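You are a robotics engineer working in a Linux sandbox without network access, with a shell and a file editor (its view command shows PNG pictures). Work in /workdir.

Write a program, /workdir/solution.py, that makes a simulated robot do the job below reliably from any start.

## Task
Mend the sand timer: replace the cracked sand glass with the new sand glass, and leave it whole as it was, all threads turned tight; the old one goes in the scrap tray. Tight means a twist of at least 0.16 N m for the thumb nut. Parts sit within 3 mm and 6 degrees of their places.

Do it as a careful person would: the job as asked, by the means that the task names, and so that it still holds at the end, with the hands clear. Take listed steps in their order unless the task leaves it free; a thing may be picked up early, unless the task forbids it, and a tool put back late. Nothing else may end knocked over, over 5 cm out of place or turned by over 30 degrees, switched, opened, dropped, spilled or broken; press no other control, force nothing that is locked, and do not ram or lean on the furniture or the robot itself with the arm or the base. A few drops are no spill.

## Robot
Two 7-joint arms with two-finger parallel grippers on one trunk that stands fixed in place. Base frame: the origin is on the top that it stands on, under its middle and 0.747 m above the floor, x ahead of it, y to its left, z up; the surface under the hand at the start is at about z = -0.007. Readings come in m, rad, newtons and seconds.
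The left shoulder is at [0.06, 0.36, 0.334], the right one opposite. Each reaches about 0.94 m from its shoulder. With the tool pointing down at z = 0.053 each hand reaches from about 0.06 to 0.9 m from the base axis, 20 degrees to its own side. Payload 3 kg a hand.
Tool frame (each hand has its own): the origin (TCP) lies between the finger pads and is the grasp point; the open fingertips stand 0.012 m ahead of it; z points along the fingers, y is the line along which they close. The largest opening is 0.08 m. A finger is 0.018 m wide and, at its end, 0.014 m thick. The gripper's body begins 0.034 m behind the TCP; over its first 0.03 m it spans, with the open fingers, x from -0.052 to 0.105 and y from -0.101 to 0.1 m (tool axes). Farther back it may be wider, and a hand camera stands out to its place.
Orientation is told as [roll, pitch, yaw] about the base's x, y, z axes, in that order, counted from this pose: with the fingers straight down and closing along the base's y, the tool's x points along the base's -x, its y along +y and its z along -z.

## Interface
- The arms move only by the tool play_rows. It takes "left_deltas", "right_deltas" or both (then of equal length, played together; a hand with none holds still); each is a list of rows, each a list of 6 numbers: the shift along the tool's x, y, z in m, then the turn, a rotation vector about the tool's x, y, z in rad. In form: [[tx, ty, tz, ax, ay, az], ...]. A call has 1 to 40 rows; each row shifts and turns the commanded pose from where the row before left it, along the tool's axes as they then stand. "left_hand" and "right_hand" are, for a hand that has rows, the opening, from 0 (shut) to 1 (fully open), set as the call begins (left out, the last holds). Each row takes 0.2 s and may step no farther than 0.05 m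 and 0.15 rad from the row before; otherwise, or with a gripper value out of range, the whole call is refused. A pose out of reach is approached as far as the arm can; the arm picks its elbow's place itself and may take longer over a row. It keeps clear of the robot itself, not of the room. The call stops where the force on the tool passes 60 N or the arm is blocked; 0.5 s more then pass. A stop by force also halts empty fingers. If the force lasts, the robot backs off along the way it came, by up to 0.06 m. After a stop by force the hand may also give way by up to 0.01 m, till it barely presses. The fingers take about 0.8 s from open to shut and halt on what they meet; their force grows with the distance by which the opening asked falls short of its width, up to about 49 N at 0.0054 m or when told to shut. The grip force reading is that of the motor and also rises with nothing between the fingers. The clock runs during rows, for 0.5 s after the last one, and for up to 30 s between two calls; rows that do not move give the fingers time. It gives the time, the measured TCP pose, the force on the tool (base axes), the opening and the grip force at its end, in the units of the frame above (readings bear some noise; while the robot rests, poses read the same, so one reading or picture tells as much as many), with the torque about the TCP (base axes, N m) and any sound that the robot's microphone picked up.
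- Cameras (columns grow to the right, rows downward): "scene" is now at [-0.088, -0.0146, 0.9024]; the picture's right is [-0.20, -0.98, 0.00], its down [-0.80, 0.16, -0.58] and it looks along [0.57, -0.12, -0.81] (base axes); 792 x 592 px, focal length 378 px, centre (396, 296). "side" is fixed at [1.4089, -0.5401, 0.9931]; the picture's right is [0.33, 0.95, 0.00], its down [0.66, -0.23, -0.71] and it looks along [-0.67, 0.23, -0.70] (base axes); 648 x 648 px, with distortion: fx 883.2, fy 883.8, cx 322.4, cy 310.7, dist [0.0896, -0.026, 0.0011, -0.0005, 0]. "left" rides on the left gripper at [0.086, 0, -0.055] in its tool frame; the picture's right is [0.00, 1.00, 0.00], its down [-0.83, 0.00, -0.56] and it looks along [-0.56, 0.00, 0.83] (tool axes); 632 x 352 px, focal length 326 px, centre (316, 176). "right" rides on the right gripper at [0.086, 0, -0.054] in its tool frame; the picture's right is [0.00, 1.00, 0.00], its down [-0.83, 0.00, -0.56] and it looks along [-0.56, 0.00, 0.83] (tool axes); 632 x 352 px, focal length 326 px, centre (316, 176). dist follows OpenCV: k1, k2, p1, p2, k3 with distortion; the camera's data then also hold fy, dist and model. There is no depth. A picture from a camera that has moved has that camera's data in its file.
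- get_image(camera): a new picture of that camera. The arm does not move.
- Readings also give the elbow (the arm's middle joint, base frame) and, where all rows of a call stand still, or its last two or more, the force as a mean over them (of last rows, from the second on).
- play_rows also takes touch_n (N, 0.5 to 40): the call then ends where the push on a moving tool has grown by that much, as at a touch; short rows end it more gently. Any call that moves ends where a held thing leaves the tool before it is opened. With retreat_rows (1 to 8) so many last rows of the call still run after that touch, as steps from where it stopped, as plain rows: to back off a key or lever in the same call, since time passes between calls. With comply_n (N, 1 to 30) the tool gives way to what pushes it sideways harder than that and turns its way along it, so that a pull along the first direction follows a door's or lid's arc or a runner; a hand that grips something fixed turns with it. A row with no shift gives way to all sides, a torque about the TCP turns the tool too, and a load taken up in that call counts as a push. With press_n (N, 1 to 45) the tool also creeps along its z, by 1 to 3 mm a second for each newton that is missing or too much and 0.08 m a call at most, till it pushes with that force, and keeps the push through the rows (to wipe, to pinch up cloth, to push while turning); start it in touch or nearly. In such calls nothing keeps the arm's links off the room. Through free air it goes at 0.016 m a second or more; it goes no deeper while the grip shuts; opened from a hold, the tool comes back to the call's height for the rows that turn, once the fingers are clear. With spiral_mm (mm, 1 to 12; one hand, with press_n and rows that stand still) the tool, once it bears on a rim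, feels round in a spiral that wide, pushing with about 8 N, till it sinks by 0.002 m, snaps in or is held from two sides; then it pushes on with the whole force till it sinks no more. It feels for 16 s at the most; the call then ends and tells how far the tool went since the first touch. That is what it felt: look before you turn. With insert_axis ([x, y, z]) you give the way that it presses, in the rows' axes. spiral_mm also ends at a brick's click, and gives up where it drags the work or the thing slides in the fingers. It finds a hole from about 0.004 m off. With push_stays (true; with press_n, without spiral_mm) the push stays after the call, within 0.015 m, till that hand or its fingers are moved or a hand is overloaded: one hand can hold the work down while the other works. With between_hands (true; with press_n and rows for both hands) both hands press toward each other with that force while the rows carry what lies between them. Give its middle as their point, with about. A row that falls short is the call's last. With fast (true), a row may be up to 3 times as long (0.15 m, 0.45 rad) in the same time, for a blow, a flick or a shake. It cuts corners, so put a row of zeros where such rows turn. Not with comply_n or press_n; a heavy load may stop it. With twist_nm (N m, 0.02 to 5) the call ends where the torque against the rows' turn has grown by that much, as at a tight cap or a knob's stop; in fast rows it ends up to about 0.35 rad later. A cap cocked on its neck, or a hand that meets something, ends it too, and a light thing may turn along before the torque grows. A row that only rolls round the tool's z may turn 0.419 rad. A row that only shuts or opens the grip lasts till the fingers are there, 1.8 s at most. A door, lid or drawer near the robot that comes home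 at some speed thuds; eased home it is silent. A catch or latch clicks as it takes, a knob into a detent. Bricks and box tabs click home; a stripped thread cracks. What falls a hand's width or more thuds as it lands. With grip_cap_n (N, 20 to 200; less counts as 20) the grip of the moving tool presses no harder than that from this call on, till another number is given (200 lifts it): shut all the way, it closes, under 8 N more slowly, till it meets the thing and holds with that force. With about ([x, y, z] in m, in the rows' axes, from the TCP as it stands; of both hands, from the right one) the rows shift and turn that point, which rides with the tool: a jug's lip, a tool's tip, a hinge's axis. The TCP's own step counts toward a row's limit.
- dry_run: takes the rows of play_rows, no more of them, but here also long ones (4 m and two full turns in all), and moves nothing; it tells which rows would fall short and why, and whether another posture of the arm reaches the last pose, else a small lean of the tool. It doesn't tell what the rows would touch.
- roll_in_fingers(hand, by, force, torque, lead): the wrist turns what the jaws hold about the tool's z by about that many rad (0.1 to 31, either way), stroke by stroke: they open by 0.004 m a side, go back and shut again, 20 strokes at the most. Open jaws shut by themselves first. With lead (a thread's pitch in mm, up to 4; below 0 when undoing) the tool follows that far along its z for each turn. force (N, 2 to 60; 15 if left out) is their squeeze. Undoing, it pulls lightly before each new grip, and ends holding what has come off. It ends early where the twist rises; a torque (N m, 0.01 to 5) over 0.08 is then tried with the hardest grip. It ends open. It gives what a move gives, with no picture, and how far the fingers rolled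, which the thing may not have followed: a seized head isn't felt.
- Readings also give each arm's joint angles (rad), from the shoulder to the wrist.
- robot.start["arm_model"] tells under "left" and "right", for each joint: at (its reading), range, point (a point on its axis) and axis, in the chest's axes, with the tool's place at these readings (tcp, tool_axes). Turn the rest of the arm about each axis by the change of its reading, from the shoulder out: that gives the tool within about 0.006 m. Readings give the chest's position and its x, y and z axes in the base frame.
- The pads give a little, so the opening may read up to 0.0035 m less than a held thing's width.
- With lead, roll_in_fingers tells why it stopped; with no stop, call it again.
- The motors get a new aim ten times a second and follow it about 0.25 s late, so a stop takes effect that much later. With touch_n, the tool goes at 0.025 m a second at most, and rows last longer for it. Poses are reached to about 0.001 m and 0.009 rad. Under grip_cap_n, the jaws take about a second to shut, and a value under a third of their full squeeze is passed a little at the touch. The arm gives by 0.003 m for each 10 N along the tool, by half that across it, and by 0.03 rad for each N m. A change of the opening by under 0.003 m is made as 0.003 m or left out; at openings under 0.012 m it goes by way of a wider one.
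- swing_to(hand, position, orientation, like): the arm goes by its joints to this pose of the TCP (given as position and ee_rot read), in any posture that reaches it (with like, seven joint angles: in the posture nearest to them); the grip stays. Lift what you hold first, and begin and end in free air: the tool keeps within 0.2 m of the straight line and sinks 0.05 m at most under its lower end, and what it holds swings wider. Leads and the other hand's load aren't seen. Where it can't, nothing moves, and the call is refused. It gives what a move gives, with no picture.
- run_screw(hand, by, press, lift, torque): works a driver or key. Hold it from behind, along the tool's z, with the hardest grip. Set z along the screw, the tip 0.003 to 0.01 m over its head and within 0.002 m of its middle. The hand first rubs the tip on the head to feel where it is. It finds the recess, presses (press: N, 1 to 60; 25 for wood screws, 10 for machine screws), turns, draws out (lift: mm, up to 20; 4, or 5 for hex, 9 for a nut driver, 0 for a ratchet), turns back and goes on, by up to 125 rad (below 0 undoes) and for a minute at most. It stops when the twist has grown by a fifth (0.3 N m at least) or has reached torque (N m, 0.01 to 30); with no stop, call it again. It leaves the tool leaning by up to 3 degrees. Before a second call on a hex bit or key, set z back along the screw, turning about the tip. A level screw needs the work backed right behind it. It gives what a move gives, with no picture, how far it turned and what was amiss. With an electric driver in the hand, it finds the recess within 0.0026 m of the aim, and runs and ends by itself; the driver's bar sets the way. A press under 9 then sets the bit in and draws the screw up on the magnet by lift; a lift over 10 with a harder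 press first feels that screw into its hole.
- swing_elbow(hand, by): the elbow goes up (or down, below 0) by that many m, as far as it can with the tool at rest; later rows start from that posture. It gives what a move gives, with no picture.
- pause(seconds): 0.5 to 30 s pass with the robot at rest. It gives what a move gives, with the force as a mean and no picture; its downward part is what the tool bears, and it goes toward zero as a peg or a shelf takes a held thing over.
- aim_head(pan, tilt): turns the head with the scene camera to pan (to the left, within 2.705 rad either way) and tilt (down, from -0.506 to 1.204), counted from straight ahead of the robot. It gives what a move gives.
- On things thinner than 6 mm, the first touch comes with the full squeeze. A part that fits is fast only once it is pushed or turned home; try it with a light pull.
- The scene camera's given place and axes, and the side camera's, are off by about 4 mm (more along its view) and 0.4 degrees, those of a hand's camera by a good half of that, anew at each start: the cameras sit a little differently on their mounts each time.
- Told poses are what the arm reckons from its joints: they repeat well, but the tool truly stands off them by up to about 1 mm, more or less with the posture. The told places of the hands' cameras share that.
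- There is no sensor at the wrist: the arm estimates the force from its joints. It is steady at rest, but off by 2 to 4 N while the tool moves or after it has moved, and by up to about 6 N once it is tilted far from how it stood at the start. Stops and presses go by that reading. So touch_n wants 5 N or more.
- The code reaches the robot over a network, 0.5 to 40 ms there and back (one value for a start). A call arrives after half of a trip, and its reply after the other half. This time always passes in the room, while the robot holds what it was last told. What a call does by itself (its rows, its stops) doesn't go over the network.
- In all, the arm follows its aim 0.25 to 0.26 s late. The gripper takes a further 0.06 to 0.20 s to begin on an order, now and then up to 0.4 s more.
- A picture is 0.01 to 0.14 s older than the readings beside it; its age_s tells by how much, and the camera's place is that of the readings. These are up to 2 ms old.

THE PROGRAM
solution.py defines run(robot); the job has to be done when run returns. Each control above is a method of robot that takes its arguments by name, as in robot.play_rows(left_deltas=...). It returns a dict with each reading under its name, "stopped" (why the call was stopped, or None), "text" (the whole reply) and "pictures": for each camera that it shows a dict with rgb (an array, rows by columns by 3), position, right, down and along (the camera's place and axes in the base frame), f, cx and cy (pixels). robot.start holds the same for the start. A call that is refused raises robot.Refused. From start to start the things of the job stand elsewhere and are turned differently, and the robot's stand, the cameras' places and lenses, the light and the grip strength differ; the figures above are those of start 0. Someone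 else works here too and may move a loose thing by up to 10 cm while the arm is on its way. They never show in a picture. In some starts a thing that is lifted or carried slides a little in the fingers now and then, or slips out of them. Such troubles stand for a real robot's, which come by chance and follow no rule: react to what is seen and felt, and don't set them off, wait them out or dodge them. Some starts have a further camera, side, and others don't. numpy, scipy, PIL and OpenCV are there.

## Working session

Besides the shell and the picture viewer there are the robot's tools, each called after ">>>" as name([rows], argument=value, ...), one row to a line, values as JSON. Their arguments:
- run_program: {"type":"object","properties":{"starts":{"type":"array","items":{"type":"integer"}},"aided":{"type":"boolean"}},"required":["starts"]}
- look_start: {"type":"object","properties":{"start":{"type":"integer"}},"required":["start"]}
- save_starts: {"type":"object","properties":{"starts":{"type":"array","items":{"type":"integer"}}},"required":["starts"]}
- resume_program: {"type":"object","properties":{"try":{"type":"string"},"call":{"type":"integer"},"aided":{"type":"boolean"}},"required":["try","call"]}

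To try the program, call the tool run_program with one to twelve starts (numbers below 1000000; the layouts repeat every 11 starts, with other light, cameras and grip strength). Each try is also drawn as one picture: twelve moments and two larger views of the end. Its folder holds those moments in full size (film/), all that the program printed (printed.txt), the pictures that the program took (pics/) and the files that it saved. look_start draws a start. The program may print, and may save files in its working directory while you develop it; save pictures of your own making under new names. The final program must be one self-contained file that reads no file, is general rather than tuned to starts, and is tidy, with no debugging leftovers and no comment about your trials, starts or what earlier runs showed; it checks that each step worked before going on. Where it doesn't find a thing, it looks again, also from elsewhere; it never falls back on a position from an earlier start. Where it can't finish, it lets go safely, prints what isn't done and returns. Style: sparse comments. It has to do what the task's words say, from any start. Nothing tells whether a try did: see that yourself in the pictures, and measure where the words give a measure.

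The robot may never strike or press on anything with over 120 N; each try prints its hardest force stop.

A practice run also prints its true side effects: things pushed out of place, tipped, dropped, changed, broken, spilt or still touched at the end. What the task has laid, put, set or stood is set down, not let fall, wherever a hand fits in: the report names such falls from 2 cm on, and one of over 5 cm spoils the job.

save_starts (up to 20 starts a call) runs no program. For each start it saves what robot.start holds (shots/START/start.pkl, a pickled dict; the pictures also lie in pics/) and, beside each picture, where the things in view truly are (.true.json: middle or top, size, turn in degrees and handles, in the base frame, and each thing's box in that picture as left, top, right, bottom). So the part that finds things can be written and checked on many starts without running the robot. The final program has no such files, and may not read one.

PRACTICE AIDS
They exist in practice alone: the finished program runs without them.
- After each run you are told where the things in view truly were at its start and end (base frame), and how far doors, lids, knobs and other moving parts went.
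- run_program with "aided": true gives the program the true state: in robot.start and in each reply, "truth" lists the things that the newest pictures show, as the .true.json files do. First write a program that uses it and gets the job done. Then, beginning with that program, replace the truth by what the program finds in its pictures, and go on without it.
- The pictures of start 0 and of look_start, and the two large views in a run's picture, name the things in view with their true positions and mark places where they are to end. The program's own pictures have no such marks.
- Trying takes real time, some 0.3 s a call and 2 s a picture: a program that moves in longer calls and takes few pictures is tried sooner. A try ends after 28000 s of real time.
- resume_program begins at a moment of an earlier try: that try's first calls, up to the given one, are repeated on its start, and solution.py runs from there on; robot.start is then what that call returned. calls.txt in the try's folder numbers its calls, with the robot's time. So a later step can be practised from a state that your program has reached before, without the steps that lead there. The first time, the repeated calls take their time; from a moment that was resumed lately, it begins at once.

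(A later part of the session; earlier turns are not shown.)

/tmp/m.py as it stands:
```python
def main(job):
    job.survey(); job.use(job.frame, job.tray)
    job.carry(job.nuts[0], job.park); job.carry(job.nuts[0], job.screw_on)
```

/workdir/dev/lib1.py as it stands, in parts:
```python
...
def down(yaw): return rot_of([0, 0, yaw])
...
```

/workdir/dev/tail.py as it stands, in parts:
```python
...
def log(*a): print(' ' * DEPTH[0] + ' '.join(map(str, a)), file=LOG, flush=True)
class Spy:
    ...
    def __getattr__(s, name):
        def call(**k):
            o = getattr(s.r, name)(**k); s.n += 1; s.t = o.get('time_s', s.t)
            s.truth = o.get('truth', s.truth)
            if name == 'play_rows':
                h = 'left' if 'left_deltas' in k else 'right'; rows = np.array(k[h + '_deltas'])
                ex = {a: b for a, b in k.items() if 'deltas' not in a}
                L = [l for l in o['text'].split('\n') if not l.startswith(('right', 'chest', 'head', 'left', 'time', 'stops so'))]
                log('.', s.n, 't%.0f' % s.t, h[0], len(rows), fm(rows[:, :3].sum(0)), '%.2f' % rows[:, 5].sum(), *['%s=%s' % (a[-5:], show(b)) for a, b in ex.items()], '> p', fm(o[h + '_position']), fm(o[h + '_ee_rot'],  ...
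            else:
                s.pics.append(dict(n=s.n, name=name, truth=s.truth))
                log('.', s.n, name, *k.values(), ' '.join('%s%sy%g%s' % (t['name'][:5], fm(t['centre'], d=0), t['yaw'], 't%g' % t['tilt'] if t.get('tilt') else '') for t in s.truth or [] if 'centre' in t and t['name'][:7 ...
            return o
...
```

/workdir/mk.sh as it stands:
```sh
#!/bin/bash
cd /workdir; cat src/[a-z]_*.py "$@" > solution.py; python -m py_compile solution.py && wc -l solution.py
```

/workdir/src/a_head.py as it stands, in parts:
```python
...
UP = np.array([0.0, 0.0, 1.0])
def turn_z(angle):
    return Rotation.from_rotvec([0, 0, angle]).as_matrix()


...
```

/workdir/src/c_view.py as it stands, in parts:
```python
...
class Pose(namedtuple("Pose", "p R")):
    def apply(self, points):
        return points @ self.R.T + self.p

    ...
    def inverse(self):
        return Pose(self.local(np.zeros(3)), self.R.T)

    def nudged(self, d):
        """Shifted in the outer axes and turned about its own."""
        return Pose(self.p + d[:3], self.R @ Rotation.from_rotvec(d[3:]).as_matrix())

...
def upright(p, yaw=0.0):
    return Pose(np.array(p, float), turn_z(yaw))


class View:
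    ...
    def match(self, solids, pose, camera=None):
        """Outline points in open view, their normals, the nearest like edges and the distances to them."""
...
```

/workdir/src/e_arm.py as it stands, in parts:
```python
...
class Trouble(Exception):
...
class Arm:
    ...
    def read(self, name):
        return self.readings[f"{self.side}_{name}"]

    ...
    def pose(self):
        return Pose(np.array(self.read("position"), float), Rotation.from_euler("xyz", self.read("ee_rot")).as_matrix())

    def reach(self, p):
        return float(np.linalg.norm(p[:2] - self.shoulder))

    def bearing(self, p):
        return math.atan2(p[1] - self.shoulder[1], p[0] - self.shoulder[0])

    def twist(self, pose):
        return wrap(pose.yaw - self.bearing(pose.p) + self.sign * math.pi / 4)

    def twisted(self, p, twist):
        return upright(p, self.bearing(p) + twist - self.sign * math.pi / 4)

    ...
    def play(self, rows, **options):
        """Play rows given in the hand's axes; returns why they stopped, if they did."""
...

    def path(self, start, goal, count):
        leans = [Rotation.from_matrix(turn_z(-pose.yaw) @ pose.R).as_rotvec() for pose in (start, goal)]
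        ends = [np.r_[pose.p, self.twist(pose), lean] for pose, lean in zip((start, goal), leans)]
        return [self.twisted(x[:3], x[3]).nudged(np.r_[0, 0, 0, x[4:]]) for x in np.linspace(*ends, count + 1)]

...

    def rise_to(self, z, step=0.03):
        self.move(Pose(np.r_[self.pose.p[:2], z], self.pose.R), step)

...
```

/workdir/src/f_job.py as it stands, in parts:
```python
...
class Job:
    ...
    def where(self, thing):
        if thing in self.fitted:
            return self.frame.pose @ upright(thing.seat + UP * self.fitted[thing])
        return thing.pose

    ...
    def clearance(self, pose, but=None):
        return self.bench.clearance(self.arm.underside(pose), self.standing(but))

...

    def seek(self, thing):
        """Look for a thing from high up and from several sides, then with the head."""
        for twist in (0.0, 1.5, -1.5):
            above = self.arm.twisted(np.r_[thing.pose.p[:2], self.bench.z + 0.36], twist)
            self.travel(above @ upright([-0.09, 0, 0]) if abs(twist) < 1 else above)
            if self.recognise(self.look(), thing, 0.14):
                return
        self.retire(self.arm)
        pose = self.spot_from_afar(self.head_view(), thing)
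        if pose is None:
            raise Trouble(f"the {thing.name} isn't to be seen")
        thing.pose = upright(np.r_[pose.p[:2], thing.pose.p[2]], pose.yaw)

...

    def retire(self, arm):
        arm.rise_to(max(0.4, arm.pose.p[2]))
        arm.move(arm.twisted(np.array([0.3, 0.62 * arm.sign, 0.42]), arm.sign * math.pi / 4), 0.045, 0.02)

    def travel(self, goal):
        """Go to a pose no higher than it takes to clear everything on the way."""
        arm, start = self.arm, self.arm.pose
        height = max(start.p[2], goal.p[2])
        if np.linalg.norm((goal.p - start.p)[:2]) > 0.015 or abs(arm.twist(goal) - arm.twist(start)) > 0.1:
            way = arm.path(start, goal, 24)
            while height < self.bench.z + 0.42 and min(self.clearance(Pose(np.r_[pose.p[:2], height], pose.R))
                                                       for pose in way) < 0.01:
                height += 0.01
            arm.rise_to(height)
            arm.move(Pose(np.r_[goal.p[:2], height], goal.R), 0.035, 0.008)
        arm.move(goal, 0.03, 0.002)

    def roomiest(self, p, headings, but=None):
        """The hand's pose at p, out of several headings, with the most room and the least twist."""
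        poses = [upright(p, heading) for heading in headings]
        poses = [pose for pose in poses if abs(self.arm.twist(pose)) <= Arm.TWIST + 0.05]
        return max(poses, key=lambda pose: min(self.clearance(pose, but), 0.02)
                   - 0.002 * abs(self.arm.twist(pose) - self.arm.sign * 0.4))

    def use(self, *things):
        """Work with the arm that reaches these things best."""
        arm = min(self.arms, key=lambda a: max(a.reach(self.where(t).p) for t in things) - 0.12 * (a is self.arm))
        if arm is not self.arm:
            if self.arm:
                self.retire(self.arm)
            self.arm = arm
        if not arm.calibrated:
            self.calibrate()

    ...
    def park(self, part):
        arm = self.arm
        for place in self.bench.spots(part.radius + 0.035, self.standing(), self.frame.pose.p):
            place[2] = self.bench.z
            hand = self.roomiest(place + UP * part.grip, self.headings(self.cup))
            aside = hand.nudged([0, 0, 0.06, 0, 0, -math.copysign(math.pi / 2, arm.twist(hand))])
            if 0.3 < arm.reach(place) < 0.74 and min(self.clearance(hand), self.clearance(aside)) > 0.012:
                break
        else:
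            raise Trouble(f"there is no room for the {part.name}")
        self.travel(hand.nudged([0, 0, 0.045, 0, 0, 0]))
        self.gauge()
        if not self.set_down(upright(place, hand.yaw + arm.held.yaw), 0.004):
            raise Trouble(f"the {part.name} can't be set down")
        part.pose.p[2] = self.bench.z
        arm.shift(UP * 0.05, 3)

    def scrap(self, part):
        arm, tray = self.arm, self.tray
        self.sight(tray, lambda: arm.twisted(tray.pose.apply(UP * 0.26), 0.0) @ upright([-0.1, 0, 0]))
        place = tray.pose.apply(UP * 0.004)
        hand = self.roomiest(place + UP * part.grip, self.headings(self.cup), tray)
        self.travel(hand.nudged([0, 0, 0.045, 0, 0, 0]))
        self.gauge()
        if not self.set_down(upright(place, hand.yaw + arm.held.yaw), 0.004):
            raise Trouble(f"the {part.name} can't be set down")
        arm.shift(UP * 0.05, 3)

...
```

View /workdir/v/a.png

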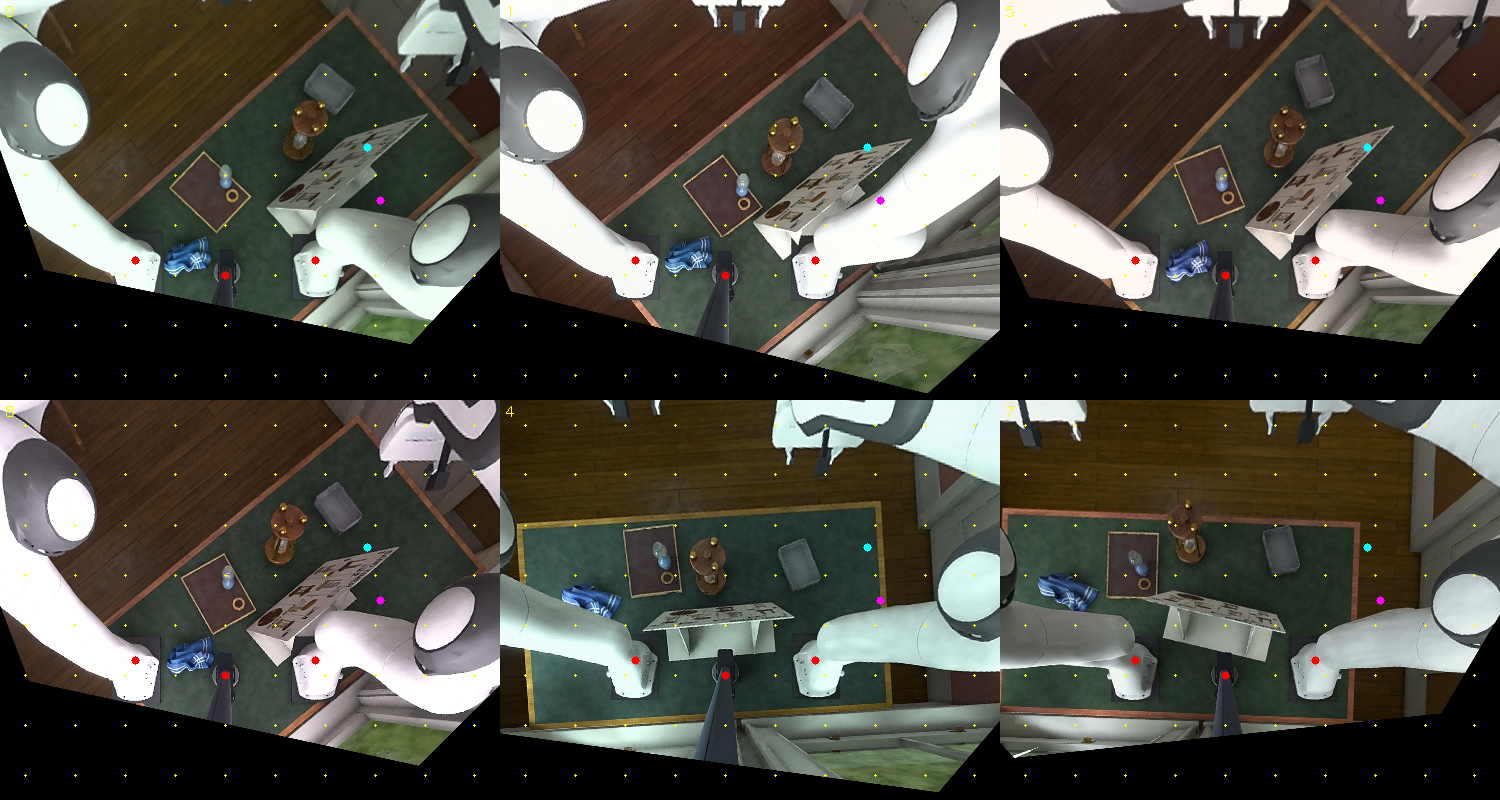

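```bash
cd /workdir && grep -l "leant" runs/*/log.txt runs/*/printed.txt; python - <<'E'
s=open('/workdir/src/e_arm.py').read()
a=s.index('    def path('); b=s.index('    def rise_to')
s=s[:a]+'''    def path(self, start, goal, count, heights=None):
        """Poses along an arc round the shoulder, which keeps the elbow from swinging out behind."""
        ends = [np.r_[self.reach(pose.p), self.bearing(pose.p), pose.p[2], self.twist(pose),
                      Rotation.from_matrix(turn_z(-pose.yaw) @ pose.R).as_rotvec()] for pose in (start, goal)]
        way = np.linspace(*ends, count + 1)
        if heights is not None:
            way[1:-1, 2] = np.interp(np.linspace(0, 1, count + 1), np.linspace(0, 1, len(heights)), heights)[1:-1]
        return [self.twisted(self.around(*x[:3]), x[3]).nudged(np.r_[0, 0, 0, x[4:]]) for x in way]

    def glide(self, goal, step, heights=None):
        count = 1
        while True:
            poses = self.path(self.pose, goal, count, heights if count > 1 else None)
            steps = [a.inverse() @ b for a, b in zip(poses, poses[1:])]
            rows = np.array([np.r_[s.p, Rotation.from_matrix(s.R).as_rotvec()] for s in steps])
            excess = max(np.linalg.norm(rows[:, :3], axis=1).max() / step, np.linalg.norm(rows[:, 3:], axis=1).max() / 0.145)
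            if excess <= 1 and (heights is None or count > 3):
                break
            count = max(count + 1, math.ceil(count * excess))
        stopped = self.play(list(rows) + [self.STILL])
        if stopped:
            raise Trouble(f"the {self.side} arm was stopped: {stopped}")

    def move(self, goal, step=0.04, within=0.004):
        """Go through free air to a pose, and correct until it is reached."""
        for _ in range(4):
            off = goal.inverse() @ self.pose
            if np.linalg.norm(off.p) < within and Rotation.from_matrix(off.R).magnitude() < 0.004 + 5 * within:
                return
            self.glide(goal, step)
        if np.linalg.norm(goal.p - self.pose.p) > 0.01:
            raise Trouble(f"the {self.side} arm doesn't reach {goal.p.round(2)}")

'''+s[b:]
s=s.replace('''    def twist(self, pose):''','''    def around(self, reach, bearing, z):
        return np.r_[self.shoulder + reach * np.array([math.cos(bearing), math.sin(bearing)]), z]

    def twist(self, pose):''')
open('/workdir/src/e_arm.py','w').write(s)
s=open('/workdir/src/f_job.py').read()
a=s.index('    def retire('); b=s.index('    def roomiest')
s=s[:a]+'''    def retire(self, arm):
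        goal = arm.twisted(arm.around(0.52, 0.5 * arm.sign, 0.42), arm.sign * math.pi / 4)
        if self.bench and arm is self.arm:
            self.travel(goal)
        else:
            arm.move(goal, 0.045, 0.02)

    def travel(self, goal):
        """Go to a pose, no higher than it takes to clear everything on the way."""
        arm, start = self.arm, self.arm.pose
        if np.linalg.norm((goal.p - start.p)[:2]) > 0.015 or abs(arm.twist(goal) - arm.twist(start)) > 0.1:
            way = arm.path(start, goal, 30)
            places = np.array([pose.p for pose in way])
            needed = places[:, 2] + [np.clip(0.01 - self.clearance(pose), 0, self.bench.z + 0.45 - pose.p[2]) for pose in way]
            apart = np.linalg.norm(places[:, None, :2] - places[:, :2], axis=2)
            heights = (needed - 0.8 * np.maximum(apart - 0.03, 0)).max(1)
            arm.rise_to(heights[0])
            arm.glide(Pose(np.r_[goal.p[:2], heights[-1]], goal.R), 0.035, heights)
        arm.move(goal, 0.03, 0.002)

'''+s[b:]
s=s.replace('''            above = self.arm.twisted(np.r_[thing.pose.p[:2], self.bench.z + 0.36], twist)
            self.travel(above @ upright([-0.09, 0, 0]) if abs(twist) < 1 else above)
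''','''            self.travel(self.overlooking(thing.pose.p, twist))
''').replace("for twist in (0.0, 1.5, -1.5):","for twist in np.array([0.8, -0.8, -2.3]) * self.arm.sign:")
s=s.replace('''    def seek(self''','''    def overlooking(self, p, twist):
        """High over a place, leaning so that the camera looks nearly straight down."""
        arm = self.arm
        above = arm.around(np.clip(arm.reach(p), 0.42, 0.7), arm.bearing(p), self.bench.z + 0.34)
        return arm.twisted(above, twist).nudged([0, 0, 0, 0, 0.35, 0])

    def seek(self''')
s=s.replace("lambda: arm.twisted(tray.pose.apply(UP * 0.26), 0.0) @ upright([-0.1, 0, 0]))","lambda: arm.twisted(tray.pose.apply(UP * 0.2), arm.sign * 0.8) @ upright([-0.05, 0, 0]))")
s=s.replace("0.3 < arm.reach(place) < 0.74","0.38 < arm.reach(place) < 0.74")
s=s.replace('''        arm = min(self.arms, key=lambda a: max(a.reach(self.where(t).p) for t in things) - 0.12 * (a is self.arm))
''','''        def strain(arm):
            reaches = np.array([arm.reach(self.where(thing).p) for thing in things])
            return np.abs(reaches - 0.53).max() + (reaches.max() > 0.77) - 0.12 * (arm is self.arm)

        arm = min(self.arms, key=strain)
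''')
open('/workdir/src/f_job.py','w').write(s)
s=open('/workdir/dev/tail.py').read()
s=s.replace("if 'centre' in t and t['name'][:7] not in ('timer l', 'scrap t')","if 'yaw' in t and 'centre' in t and t['name'][:7] not in ('timer l', 'scrap t', 'spares ')")
open('/workdir/dev/tail.py','w').write(s)
E
./mk.sh dev/tail.py /tmp/m.py
```

```text
runs/008_start3/log.txt
runs/010_start0/log.txt
runs/013_start0/log.txt
1132 solution.py
```

>>> run_program(starts=[0,3], aided=true)

```text
start 0: the program ran to its end; ended at 195 s after 146 calls; force stops 0; side effects: none; picture: runs/014_start0/film.png
truly, at the start (base frame, m): timer frame middle [0.501, -0.275, 0.078], turned 107.0 degrees; new sand glass middle [0.351, 0.007, 0.059], turned 42.0 degrees; top plate middle [0.501, -0.275, 0.157], turned 107.0 degrees; thumb nut middle [0.458, -0.288, 0.164], turned 107.0 degrees; thumb nut middle [0.534, -0.306, 0.164], turned 107.0 degrees; thumb nut middle [0.511, -0.232, 0.164], turned 107.0 degrees; cracked sand glass middle [0.501, -0.275, 0.081], turned 107.0 degrees; scrap tray top [0.726, -0.397, -0.003], turned 141.0 degrees; timer leaflet middle [0.331, -0.377, 0.126], turned 131.0 degrees
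truly, at the end (base frame, m): timer frame middle [0.501, -0.285, 0.078], turned 107.0 degrees; new sand glass middle [0.351, 0.007, 0.059], turned 42.0 degrees; top plate middle [0.501, -0.285, 0.157], turned 107.0 degrees; thumb nut middle [0.458, -0.298, 0.164], turned 107.0 degrees; thumb nut middle [0.534, -0.316, 0.164], turned 107.0 degrees; thumb nut middle [0.544, -0.131, 0.003], turned 27.0 degrees; cracked sand glass middle [0.501, -0.285, 0.081], turned 107.0 degrees; scrap tray top [0.726, -0.397, -0.003], turned 141.0 degrees; spares board middle [0.322, 0.069, 0.0], turned 137.0 degrees; timer leaflet middle [0.331, -0.377, 0.126], turned 131.0 degrees; scrap tray middle [0.726, -0.397, 0.008], turned 141.0 degrees
FAILED 146 195.2 Dropped() stopped = self.play(list(rows) + [self.STILL])

start 3: the program ran to its end; ended at 398 s after 305 calls; force stops 0; side effects: none; picture: runs/014_start3/film.png
truly, at the start (base frame, m): timer frame middle [0.544, 0.058, 0.081], turned 61.0 degrees; new sand glass middle [0.501, 0.269, 0.062], turned -107.0 degrees; top plate middle [0.544, 0.058, 0.16], turned 61.0 degrees; thumb nut middle [0.504, 0.079, 0.167], turned 61.0 degrees; thumb nut middle [0.545, 0.013, 0.167], turned 61.0 degrees; thumb nut middle [0.582, 0.081, 0.167], turned 61.0 degrees; cracked sand glass middle [0.544, 0.058, 0.084], turned 61.0 degrees; scrap tray top [0.497, -0.222, 0.0], turned 103.0 degrees; scrap tray middle [0.497, -0.222, 0.011], turned 103.0 degrees; spares board middle [0.509, 0.312, 0.003], turned 89.0 degrees
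truly, at the end (base frame, m): timer frame middle [0.645, 0.078, 0.076], turned -166.0 degrees; new sand glass middle [0.501, 0.269, 0.062], turned -107.0 degrees; top plate middle [0.657, 0.089, 0.153], turned -166.0 degrees; thumb nut middle [0.669, 0.047, 0.164], turned -166.0 degrees; thumb nut middle [0.689, 0.121, 0.15], turned -166.0 degrees; thumb nut middle [0.615, 0.103, 0.164], turned 119.0 degrees; cracked sand glass middle [0.646, 0.079, 0.079], turned -167.0 degrees; scrap tray top [0.497, -0.222, 0.0], turned 103.0 degrees; spares board middle [0.509, 0.312, 0.003], turned 89.0 degrees; scrap tray middle [0.497, -0.222, 0.011], turned 103.0 degrees; timer leaflet middle [0.173, 0.021, 0.129], turned 83.0 degrees; polishing cloth middle [0.352, 0.603, 0.023], its own corners [[0.367, 0.587, -0.003], [0.336, 0.697, 0.004], [0.325, 0.545, 0.049], [0.323, 0.487, -0.003]], 19% lying open
FAILED 305 398.0 Trouble('the timer is lost from sight') ~^^^^^^^^^^^^^^^
```

```bash
cd /workdir && cat > v/log.py <<'E'
import sys,re
f,a,b=sys.argv[1],int(sys.argv[2]),int(sys.argv[3]); mode=sys.argv[4] if len(sys.argv)>4 else ''
n=0
for l in open(f'/workdir/runs/{f}/log.txt'):
    l=l.strip(); m=re.match(r'\. (\d+) ',l)
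    if m: n=int(m.group(1))
    if not a<=n<=b: continue
    if 'get_image' in l:
        if 'T' not in mode: continue
        l=re.sub(r'(new s|crack|top p)\[[^ ]*','',l) if 'A' not in mode else l
        l=l.replace('get_image','img').replace('thumb','n')
    elif m and 'p' not in mode and not ('s' in mode and ('stopped' in l or 'leant' in l)): continue
    if 'recognise' in l and 'r' not in mode: continue
    l=l.replace('thumb nut ','n').replace('view0 ','').replace('the force on the tool changed by as much as was asked','touch').replace('(right hand)','').replace('(left hand)','')
    l=re.sub(r'; the comm.*','',l); l=re.sub(r' +',' ',l)
    print(l[:230])
E
python v/log.py 014_start3 0 40 pTr; tail -1 runs/014_start3/log.txt
```

```text
> survey
. 1 t3 l 10 [-37.3,381.8,-41.7] -0.50 > p [516.2,609.2,419.8] [-0.2,0.0,28.5] F [-0.3,-2.3,-1.0] T [0.07,-0.17,-0.04] o80.0 g0
. 2 t6 r 11 [-7.2,-416.3,-69.2] 0.50 > p [515.1,-609.4,419.7] [0.2,0.0,-28.6] F [-0.6,-1.0,0.0] T [0.10,-0.01,-0.02] o80.0 g0
. 3 img scene timer[544,58,81]y61 n[504,79,167]y61 n[545,13,167]y61 n[582,81,167]y61 
= spot_from_afar scrap tray -> [490.8,-228.7,-2.9]y103.2
= spot_from_afar new glass -> [499.3,266.1,-1.4]y-0.0
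> calibrate
> seek timer
. 4 t17 r 24 [-98.0,701.0,64.1] -1.18 > p [535.4,52.5,339.5] [0.1,20.3,40.0] F [-0.8,-0.9,0.6] T [0.00,-0.10,0.09] o80.0 g0
. 5 t18 r 2 [1.2,0.9,1.4] -0.00 > p [534.0,51.6,338.4] [-0.2,19.9,40.4] F [-0.4,-0.6,1.1] T [0.02,0.02,0.07] o80.0 g0
. 6 img right timer[544,58,81]y61 n[504,79,167]y61 n[545,13,167]y61 n[582,81,167]y61 
= recognise timer 0.14 -> True s0.48 [540.5,54.5,-1.4]y29.5
. 7 t28 r 22 [0.5,-4.9,-0.4] -2.83 > p [540.5,54.1,339.5] [-0.1,-0.1,-154.5] F [-1.7,-1.3,-0.9] T [0.08,-0.12,0.10] o80.0 g0
. 8 t29 r 5 [0.3,-0.2,95.9] -0.01 > p [539.7,54.6,242.6] [0.2,0.1,-154.1] F [-1.3,-1.8,0.5] T [0.21,-0.12,0.00] o80.0 g0
. 9 img right timer[544,58,81]y61 n[504,79,167]y61 n[545,13,167]y61 n[582,81,167]y61 
. 10 t31 r 7 [0.0,0.0,0.0] 2.09 > p [539.8,54.4,242.9] [-0.1,0.0,85.7] F [-0.3,-1.4,0.5] T [0.16,0.01,0.22] o80.0 g0
. 11 img right timer[544,58,81]y61 n[504,79,167]y61 n[545,13,167]y61 n[582,81,167]y61 
. 12 t33 r 7 [0.0,0.0,0.0] 2.09 > p [540.6,55.0,243.1] [0.1,0.0,-34.1] F [-0.9,-0.8,-0.7] T [0.07,-0.16,0.07] o80.0 g0
. 13 img right timer[544,58,81]y61 n[504,79,167]y61 n[545,13,167]y61 n[582,81,167]y61 
. 14 t38 r 1 [0.0,0.0,0.0] 0.00 _hand=0 > p [540.6,54.9,242.9] [0.1,0.0,-33.9] F [-0.9,-0.8,-0.7] T [0.07,-0.15,0.06] o0.0 g44
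. 15 t39 r 4 [-1.0,3.8,44.6] -0.00 > p [543.6,57.1,198.4] [0.1,0.0,-34.0] F [-1.6,-0.6,-0.3] T [-0.05,-0.13,0.03] o0.0 g44
. 16 t41 r 16 [-0.0,-0.1,30.1] 0.00 uch_n=5 > p [543.6,57.2,185.0] [0.0,0.0,-34.0] F [-1.3,-0.8,0.5] T [-0.02,-0.04,0.13] o0.0 g44 stopped in row 9 : touch
. 17 t42 r 9 [0.0,0.0,16.7] 0.00 uch_n=5 > p [543.6,57.2,185.0] [0.0,0.0,-34.0] F [-1.6,-0.8,0.3] T [0.00,-0.12,0.15] o0.0 g44 stopped in row 3 : touch
= lower [543.6,57.6,168.3]y0.0 -> 0.0167
. 18 t44 r 3 [0.0,0.0,-40.0] 0.00 > p [543.0,57.3,224.7] [0.0,0.1,-34.0] F [-0.6,-0.5,-0.9] T [-0.05,-0.12,-0.01] o0.0 g44
= feel_table [543.6,57.6,-4.7]y31.2 -> -0.004
> take n1
> unscrew n1
. 19 t45 r 1 [0.0,0.0,0.0] 0.00 _hand=0.3625 > p [543.0,57.4,224.7] [0.0,0.1,-34.0] F [-0.6,-0.5,-0.9] T [-0.03,-0.10,-0.01] o29.0 g0
. 20 t47 r 10 [-36.0,22.5,2.2] -1.29 > p [582.5,81.0,222.5] [-0.2,0.1,40.2] F [-1.3,-1.7,-0.2] T [0.10,-0.17,0.03] o29.0 g0
. 21 t48 r 2 [0.4,0.2,4.0] 0.00 > p [582.2,80.6,218.7] [-0.2,0.1,40.1] F [-1.3,-1.8,-0.5] T [0.18,-0.18,0.13] o29.0 g0
. 22 img right timer[544,58,81]y61 n[504,79,167]y61 n[545,13,167]y61 n[582,81,167]y61 
= recognise timer -> True s0.70 [543.6,57.9,-4.0]y31.2
. 23 t50 r 5 [0.0,0.0,0.0] 1.57 > p [582.6,80.6,219.0] [0.3,0.0,-50.0] F [0.0,-1.6,-1.2] T [0.12,-0.01,-0.02] o29.0 g0
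. 24 img right timer[544,58,81]y61 n[504,79,167]y61 n[545,13,167]y61 n[582,81,167]y61 
. 25 t51 r 3 [0.7,-0.2,25.5] -0.00 > p [581.4,81.5,193.0] [-0.3,-0.1,-49.9] F [-0.5,-0.9,-1.1] T [-0.01,-0.01,0.10] o29.0 g0
. 26 t54 r 10 [0.0,0.1,19.5] 0.00 uch_n=5 > p [581.2,81.4,174.0] [-0.3,-0.1,-49.9] F [-1.1,-1.7,0.1] T [0.06,-0.15,0.05] o29.0 g0
= lower [582.0,81.1,173.5]y-49.8 -> 0.0005
. 27 img right timer[544,58,81]y61 n[504,79,167]y61 n[545,13,167]y61 n[582,81,167]y61 
= recognise timer 0.003 -> True s0.58 [543.9,57.6,-4.0]y31.2
= follow n1 -> (0.001153 0.0002465) rise 0.00 nut [582.4,80.9,157.0]y31.2
. 28 t55 r 2 [-1.1,0.6,0.3] 0.00 > p [582.2,80.1,174.2] [0.4,0.0,-49.9] F [-1.1,-1.1,-0.2] T [-0.04,-0.07,-0.02] o29.0 g0
. 29 t56 r 2 [0.5,0.7,0.5] 0.00 > p [582.6,81.3,173.3] [0.0,0.3,-49.9] F [-0.5,-1.6,-0.1] T [0.04,0.00,-0.02] o29.0 g0
. 30 t57 r 2 [-0.2,-0.4,-0.4] 0.00 > p [582.5,81.4,173.6] [-0.4,-0.1,-49.9] F [-0.4,-1.8,-0.6] T [-0.01,-0.01,0.00] o29.0 g0
. 31 t58 r 2 [-0.3,-0.4,-0.1] 0.00 > p [582.7,80.7,174.2] [0.4,0.0,-49.9] F [-0.5,-1.3,-0.6] T [0.00,-0.12,0.12] o29.0 g0
. 32 t59 r 1 [0.0,0.0,0.0] 0.00 _hand=0 > p [582.6,80.7,174.1] [0.4,0.0,-49.9] F [-1.2,-1.9,-0.4] T [0.06,-0.09,0.12] o22.3 g63
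. 33 t60 r 1 [0.2,-1.2,7.2] 0.00 > p [582.6,80.7,174.1] [0.4,0.0,-49.9] F [-1.4,-1.5,10.8] T [-0.06,0.01,0.16] o22.3 g63
. 34 t61 r 4 [0.0,0.0,-0.1] -0.60 > p [582.8,81.2,173.9] [0.3,-0.3,-15.6] F [-2.3,-2.1,10.3] T [-0.07,-0.01,0.02] o22.3 g64
. 35 t62 r 1 [-0.9,0.9,-7.2] 0.00 _hand=0.3625 > p [582.7,80.6,173.9] [0.3,-0.3,-15.6] F [-1.9,-1.2,-1.4] T [0.02,-0.21,0.03] o29.2 g0
= stroke n1 0.6 18 0.0012 -> (0.5991 0.02 None)
. 36 img right timer[544,57,81]y62 n[504,78,167]y62 n[546,12,167]y62 n[582,81,167]y95 
= recognise timer 0.003 -> True s0.61 [544.0,57.4,-4.0]y32.3
= follow n1 -> (0.0185 0.0003817) rise 0.25 nut [582.1,81.4,157.2]y32.3
. 37 t63 r 2 [0.8,0.6,0.2] -0.00 > p [581.7,81.7,173.8] [-0.3,0.0,-15.6] F [-1.0,-1.4,-1.3] T [0.02,-0.15,0.07] o29.2 g0
. 38 t64 r 2 [-0.4,-0.2,0.1] -0.00 > p [582.4,81.5,173.6] [0.2,0.2,-15.6] F [-0.3,-1.2,-1.4] T [0.10,-0.02,0.12] o29.2 g0
. 39 t66 r 1 [0.0,0.0,0.0] 0.00 _hand=0 > p [582.3,81.5,173.5] [0.2,0.2,-15.6] F [-0.7,-1.5,-1.2] T [0.08,-0.06,0.12] o22.3 g63
. 40 t66 r 1 [0.7,-0.7,1.6] 0.00 > p [581.9,81.2,173.8] [0.3,0.1,-15.5] F [1.2,1.0,0.0] T [0.07,-0.08,0.09] o22.3 g63
mounts [0.0,0.0,0.0][0.00,0.00,0.00] [1.7,3.5,1.8][-0.04,-0.04,-0.00] real 535.0450766086578
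```

```bash
cd /workdir && python v/log.py 014_start3 41 400 Ts | grep -v "^> " | sed -E 's/n\[(50|54|67|66|68|69)[0-9],[^ ]* //g; s/ img right//' | awk '/^= follow/{printf " %s\n",$0;next}/^\. [0-9]+ timer/{printf "%s",$0;next}{print}' | sed 's/= follow n1 ->//; s/timer//' | cut -c1-170 | awk 'NR<8 || NR>24'
```

```text
= stroke n1 4.114 4 0.001 -> (4.115 0.08 None)
. 43 [544,57,81]y62 n[582,81,167]y-29   (-0.001343 0.0003792) rise 0.90 nut [582.2,80.5,157.9]y32.2
. 45 [544,57,81]y62 n[582,81,167]y-29   (-0.005684 0.0008377) rise 0.90 nut [582.3,80.7,157.9]y31.9
= stroke n1 4.714 4 0.001 -> (4.716 0.01 None)
. 53 [544,56,81]y62 n[582,80,168]y-119   (0.007417 0.001386) rise 1.65 nut [581.7,79.8,158.7]y32.3
. 55 [544,56,81]y62 n[582,80,168]y-119   (-0.006654 0.001705) rise 1.65 nut [582.1,80.0,158.7]y31.9
= stroke n1 4.716 4 0.001 -> (4.722 0.04 None)
= stroke n1 4.719 4 0.001 -> (4.717 0.06 None)
. 127 [546,51,81]y65 n[583,77,173]y-27   (-0.008319 0.005514) rise 6.50 nut [582.2,76.6,163.5]y34.7
. 129 [546,51,81]y65 n[583,77,173]y-27   (0.004583 0.006563) rise 6.50 nut [582.4,76.8,163.5]y35.0
= stroke n1 4.718 4 0.001 -> (4.713 0 None)
. 136 [545,51,81]y65 n[582,76,173]y-117   (0.0007113 0.006096) rise 6.50 nut [581.7,76.3,163.5]y35.0
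. 138 [545,51,81]y65 n[582,76,173]y-117   (-0.01121 0.005998) rise 6.50 nut [582.2,76.2,163.5]y34.4
= grasp n1 -> True
. 145 [545,51,81]y65 n[582,76,180]y-117 . 149 timer[545,51,81]y65 n[530,-380,50]y-153 = gauge -> (0.8156 [-1.0,0.4,-16.9]y84.4t0.4) was [-0.2,-0.0,-17.1]y84.4
. 154 t210 r 6 [0.0,0.0,11.3] 0.00 uch_n=5 > p [530.5,-379.7,14.1] [0.1,-0.1,-85.8] F [-1.3,-1.0,1.0] T [-0.02,-0.21,0.05] o22.5 g62 stopped in row 6 : touch
. 155 t211 r 3 [0.0,-0.0,5.0] 0.00 uch_n=5 > p [530.6,-379.7,14.1] [0.1,-0.1,-85.8] F [-1.8,-1.0,1.0] T [0.00,-0.23,0.05] o22.5 g64 stopped in row 3 : touch
= lower [530.0,-380.2,9.1]y-85.6 -> 0.005004
= set_down [530.0,-380.0,-4.0]y-1.2 0.004 -> True
. 161 [545,51,81]y65 n[531,-379,6]y-153 . 163 timer[545,51,81]y65 n[531,-379,6]y-153 = pinpoint n1 -> None [530.8,-379.5,-4.0]y-1.4
= lower [530.8,-379.5,12.5]y60.3 -> 0.0003
= grasp n1 -> True
. 175 [545,51,81]y65 n[583,75,202]y-85 . 177 timer[545,51,81]y65 n[583,75,202]y5 . 178 timer[545,51,81]y65 n[583,76,202]y5 = gauge -> (0.8134 [-0.8,-0.2,-15.4]y-61.6t0.6)
. 183 t247 r 5 [-0.0,0.0,9.3] 0.00 uch_n=5 > p [582.8,77.0,179.1] [0.2,0.0,-140.9] F [-0.1,-0.3,0.1] T [-0.07,-0.13,0.07] o22.3 g63 stopped in row 5 : touch
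= lower [582.0,76.3,177.3]y-140.7 -> 0.001904
. 188 [546,51,81]y64 n[583,77,172]y95   (-0.004136 0.005591) rise 5.75 nut [582.5,76.7,162.8]y34.4
. 190 [546,51,81]y64 n[583,77,172]y95   (0.001186 0.005059) rise 5.75 nut [582.5,76.5,162.8]y34.5
= stroke n1 -4.712 4 0.001 -> (-4.711 0.09 None)
. 199 [545,51,81]y64 n[583,76,171]y-175   (-0.004267 0.004859) rise 5.00 nut [582.3,75.9,162.0]y34.2
. 201 [545,51,81]y64 n[583,76,171]y-175   (0.0002285 0.004177) rise 5.00 nut [582.3,75.6,162.0]y34.3
= stroke n1 -4.712 4 0.001 -> (-4.71 -0.04 None)
. 210 [545,50,81]y64 n[582,75,170]y-86   (-0.00862 0.004255) rise 4.25 nut [582.0,74.8,161.3]y33.8
. 212 [545,50,81]y64 n[582,75,170]y-86   (-0.0004444 0.003272) rise 4.25 nut [581.9,74.7,161.3]y33.7
= stroke n1 -4.712 4 0.001 -> (-4.717 0.02 None)
. 221 [545,50,81]y63 n[583,75,170]y4   (-0.006035 0.003391) rise 3.50 nut [582.3,74.7,160.5]y33.4
. 223 [545,50,81]y63 n[583,75,170]y4   (-0.003051 0.002538) rise 3.50 nut [582.3,74.3,160.5]y33.2
= stroke n1 -4.712 4 0.001 -> (-4.705 0 None)
. 232 [545,49,81]y62 n[583,73,169]y94   (-0.01109 0.002635) rise 2.75 nut [582.8,73.4,159.8]y32.6
. 234 [545,49,81]y62 n[583,73,169]y94   (0.00235 0.002171) rise 2.75 nut [582.5,73.2,159.8]y32.7
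= stroke n1 -4.712 4 0.001 -> (-4.717 0.06 None)
. 243 [545,49,81]y62 n[584,73,168]y-176   (-0.008813 0.001842) rise 2.00 nut [583.2,73.3,159.0]y32.2
. 245 [545,49,81]y62 n[584,73,168]y-176   (0.0008197 0.001267) rise 2.00 nut [583.2,72.6,159.0]y32.3
= stroke n1 -4.712 4 0.001 -> (-4.716 -0.02 None)
. 254 [545,49,81]y62 n[583,72,167]y-87   (-0.00227 0.0008876) rise 1.25 nut [582.8,72.6,158.2]y32.1
. 256 [545,49,81]y62 n[583,72,167]y-87   (0.00484 0.0005255) rise 1.25 nut [583.0,72.2,158.2]y32.4
= stroke n1 -1.5 18 0.0012 -> (-1.502 0.03 None)
. 261 [545,49,81]y62 n[583,72,167]y-173   (-0.01377 0.0006566) rise 1.01 nut [583.6,72.2,158.0]y31.6
= stroke n1 -1.5 18 0.0012 -> (-1.502 -0.14 None)
. 270 [545,49,81]y62 n[584,72,167]y101   (0.001486 0.0002457) rise 0.77 nut [583.5,72.0,157.8]y31.7
= stroke n1 -1.5 18 0.0012 -> (-1.497 0.05 None)
. 278 [545,49,81]y62 n[584,72,167]y15   (0.001099 0.0004873) rise 0.53 nut [583.5,72.5,157.5]y31.8
. 280 [545,49,81]y62 n[584,72,167]y15   (0.005452 -0.0001416) rise 0.53 nut [583.3,72.3,157.5]y32.1
= stroke n1 -1.5 18 0.0012 -> (-1.503 0.21 None)
. 285 [544,92,81]y3 n[584,72,167]y-70   (-1.036 -0.0002539) rise 0.29 nut [583.7,71.5,157.3]y-27.3
= stroke n1 -1.5 18 0.0012 -> (-1.498 0.11 None)
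. 294 [600,115,81]y-81 n[644,122,167]y-81 n[571,150,167]y-81 n[584,73,167]y-156   (-1.462 6.763e-05) rise 0.06 nut [583.8,73.1,157.1]y-111.0
= stroke n1 -1.5 18 0.0012 -> (-1.499 0.05 None)
. 303 [630,61,81]y-166 n[641,18,167]y-165 n[586,73,167]y119   (-1.475 5.926e-05) rise 0.00 nut [586.5,72.9,157.0]y164.5
. 305 [645,78,76]y-166t12 n[615,103,164]y119t12 Traceback (most recent call last):
File "solution.py", line 1122, in run
main(job)
~~~~^^^^^
File "solution.py", line 1132, in main
job.carry(job.nuts[0], job.park); job.carry(job.nuts[0], job.screw_on)
~~~~~~~~~^^^^^^^^^^^^^^^^^^^^^^^^^^^
File "solution.py", line 1042, in carry
put(part)
~~~^^^^^^
File "solution.py", line 1101, in g
try: r = f(self, *a, **k)
~^^^^^^^^^^^^^^^
File "solution.py", line 1030, in screw_on
self.follow(nut)
~~~~~~~~~~~^^^^^
File "solution.py", line 1101, in g
try: r = f(self, *a, **k)
~^^^^^^^^^^^^^^^
File "solution.py", line 951, in follow
raise Trouble("the  is lost from sight")
<run_path>.Trouble: the  is lost from sight

mounts [0.0,0.0,0.0][0.00,0.00,0.00] [1.7,3.5,1.8][-0.04,-0.04,-0.00] real 535.0450766086578
```

```bash
cd /workdir && python v/log.py 014_start3 279 293 p; python v/log.py 014_start0 138 146 pT
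```

```text
. 279 t365 r 12 [0.0,0.0,0.0] -4.49 > p [583.4,72.0,173.9] [0.2,-0.2,-140.5] F [-0.6,-1.0,-1.1] T [-0.02,-0.07,0.00] o29.0 g0
= follow n1 -> (0.005452 -0.0001416) rise 0.53 nut [583.3,72.3,157.5]y32.1
. 281 t366 r 1 [0.0,0.0,0.0] 0.00 _hand=0 > p [583.4,72.1,174.0] [0.2,-0.2,-140.6] F [-0.6,-1.2,-0.9] T [-0.01,-0.07,0.01] o23.0 g63
. 282 t367 r 1 [-1.2,-0.2,7.2] 0.00 > p [583.4,72.1,174.0] [0.2,-0.2,-140.6] F [-1.1,-1.7,11.9] T [-0.13,0.05,-0.01] o23.0 g63
. 283 t370 r 9 [0.0,0.0,0.2] 1.50 st_nm=0.3 > p [583.7,72.0,173.9] [0.0,0.6,133.8] F [-0.1,-1.6,10.7] T [-0.03,0.04,0.21] o23.0 g63
. 284 t371 r 1 [0.3,-1.2,-7.2] 0.00 _hand=0.3625 > p [583.9,72.0,173.8] [-0.1,0.1,133.4] F [-2.0,-0.8,-2.8] T [0.04,-0.23,-0.08] o29.0 g0
= stroke n1 -1.5 18 0.0012 -> (-1.503 0.21 None)
= follow n1 -> (-1.036 -0.0002539) rise 0.29 nut [583.7,71.5,157.3]y-27.3
. 286 t374 r 2 [0.2,0.5,0.0] 0.00 > p [583.1,71.1,173.9] [-0.1,0.1,133.4] F [-1.3,-0.6,-2.4] T [0.10,-0.14,-0.07] o29.0 g0
. 287 t375 r 2 [0.1,-0.7,0.1] 0.00 > p [583.8,72.0,173.7] [-0.1,0.1,133.4] F [-1.7,-1.2,-2.4] T [0.15,-0.20,-0.03] o29.0 g0
. 288 t376 r 2 [0.3,0.4,-0.1] 0.00 > p [583.9,71.1,173.9] [0.3,-0.2,133.5] F [-2.0,-0.8,-2.8] T [0.08,-0.23,-0.07] o29.0 g0
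. 289 t377 r 2 [-0.4,-0.2,0.1] 0.00 > p [583.9,72.2,173.7] [-0.1,0.1,133.5] F [-2.5,-1.5,-2.8] T [0.19,-0.35,-0.04] o29.0 g0
. 290 t378 r 1 [0.0,0.0,0.0] 0.00 _hand=0 > p [583.9,72.1,173.7] [-0.1,0.1,133.5] F [-2.8,-1.9,-2.9] T [0.17,-0.42,-0.09] o23.0 g63
. 291 t379 r 1 [-1.1,0.4,7.2] 0.00 > p [583.9,72.1,173.7] [-0.1,0.1,133.5] F [-3.9,-4.5,10.0] T [0.09,-0.17,-0.01] o23.0 g63
. 292 t381 r 9 [0.0,0.0,0.2] 1.50 st_nm=0.3 > p [584.0,73.2,173.8] [-0.4,-0.4,47.6] F [-1.1,-1.4,9.5] T [0.03,-0.14,0.11] o23.0 g63
. 293 t382 r 1 [-0.4,-1.2,-7.2] 0.00 _hand=0.3625 > p [583.8,72.4,173.7] [0.0,0.0,47.6] F [-1.4,-1.8,-1.7] T [0.18,-0.19,-0.05] o29.0 g0
= stroke n1 -1.5 18 0.0012 -> (-1.498 0.11 None)
. 138 t185 r 2 [-0.8,-0.0,1.4] 0.00 > p [511.2,-240.6,177.5] [-0.1,0.2,-75.1] F [0.5,0.2,0.4] T [-0.03,-0.01,0.01] o28.9 g0
. 139 t186 r 2 [-0.5,0.2,0.2] 0.00 > p [511.2,-240.6,177.6] [-0.1,0.2,-75.1] F [0.5,0.2,0.4] T [-0.03,0.00,0.02] o28.9 g0
. 140 t187 r 2 [-0.5,0.2,0.3] 0.00 > p [511.9,-241.9,177.3] [0.3,-0.1,-75.1] F [0.0,0.6,0.6] T [-0.05,-0.01,-0.08] o28.9 g0
. 141 t188 r 2 [1.0,-0.2,-0.0] -0.00 > p [511.1,-240.8,177.1] [-0.1,0.2,-75.1] F [-0.5,0.4,0.5] T [-0.04,-0.20,-0.03] o28.9 g0
. 142 t189 r 1 [0.0,0.0,0.0] 0.00 _hand=0 > p [511.1,-240.9,177.1] [-0.1,0.2,-75.1] F [-0.5,0.5,0.6] T [-0.04,-0.19,-0.03] o22.4 g49
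= grasp n1 -> True
. 143 t190 r 4 [0.0,-0.0,-8.0] 0.00 > p [511.3,-241.1,184.3] [-0.1,0.2,-75.1] F [-0.5,0.5,-1.0] T [-0.08,-0.12,-0.12] o22.4 g49
. 144 img right timer[501,-285,78]y107 n[458,-298,164]y107 n[534,-316,164]y107 n[511,-241,177]y-72 
. 145 t192 r 3 [0.1,-0.1,-30.0] 0.00 > p [511.3,-240.8,214.6] [-0.2,0.2,-75.1] F [1.0,0.2,-1.2] T [-0.03,0.11,-0.14] o22.4 g49
> park n1
. 146 t195 r 20 [-28.1,155.2,71.3] -2.65 > p [546.7,-113.7,171.0] [-0.5,0.3,30.0] F [0.0,-0.4,0.2] T [-0.14,0.03,0.04] o0.0 g38 stopped in row 14 : the held thing left the tool
Traceback (most recent call last):
File "solution.py", line 1122, in run
main(job)
~~~~^^^^^
File "solution.py", line 1132, in main
job.carry(job.nuts[0], job.park); job.carry(job.nuts[0], job.screw_on)
~~~~~~~~~^^^^^^^^^^^^^^^^^^^^^^^
File "solution.py", line 1042, in carry
put(part)
~~~^^^^^^
File "solution.py", line 1101, in g
try: r = f(self, *a, **k)
~^^^^^^^^^^^^^^^
File "solution.py", line 881, in park
self.travel(hand.nudged([0, 0, 0.045, 0, 0, 0]))
~~~~~~~~~~~^^^^^^^^^^^^^^^^^^^^^^^^^^^^^^^^^^^^^
File "solution.py", line 729, in travel
arm.glide(Pose(np.r_[goal.p[:2], heights[-1]], goal.R), 0.035, heights)
~~~~~~~~~^^^^^^^^^^^^^^^^^^^^^^^^^^^^^^^^^^^^^^^^^^^^^^^^^^^^^^^^^^^^^^
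File "solution.py", line 518, in glide
stopped = self.play(list(rows) + [self.STILL])
File "solution.py", line 494, in play
raise Dropped
<run_path>.Dropped

mounts [0.0,0.0,0.0][0.00,0.00,0.00] [-0.2,2.0,3.3][0.03,-0.14,-0.11] real 254.337384223938
```

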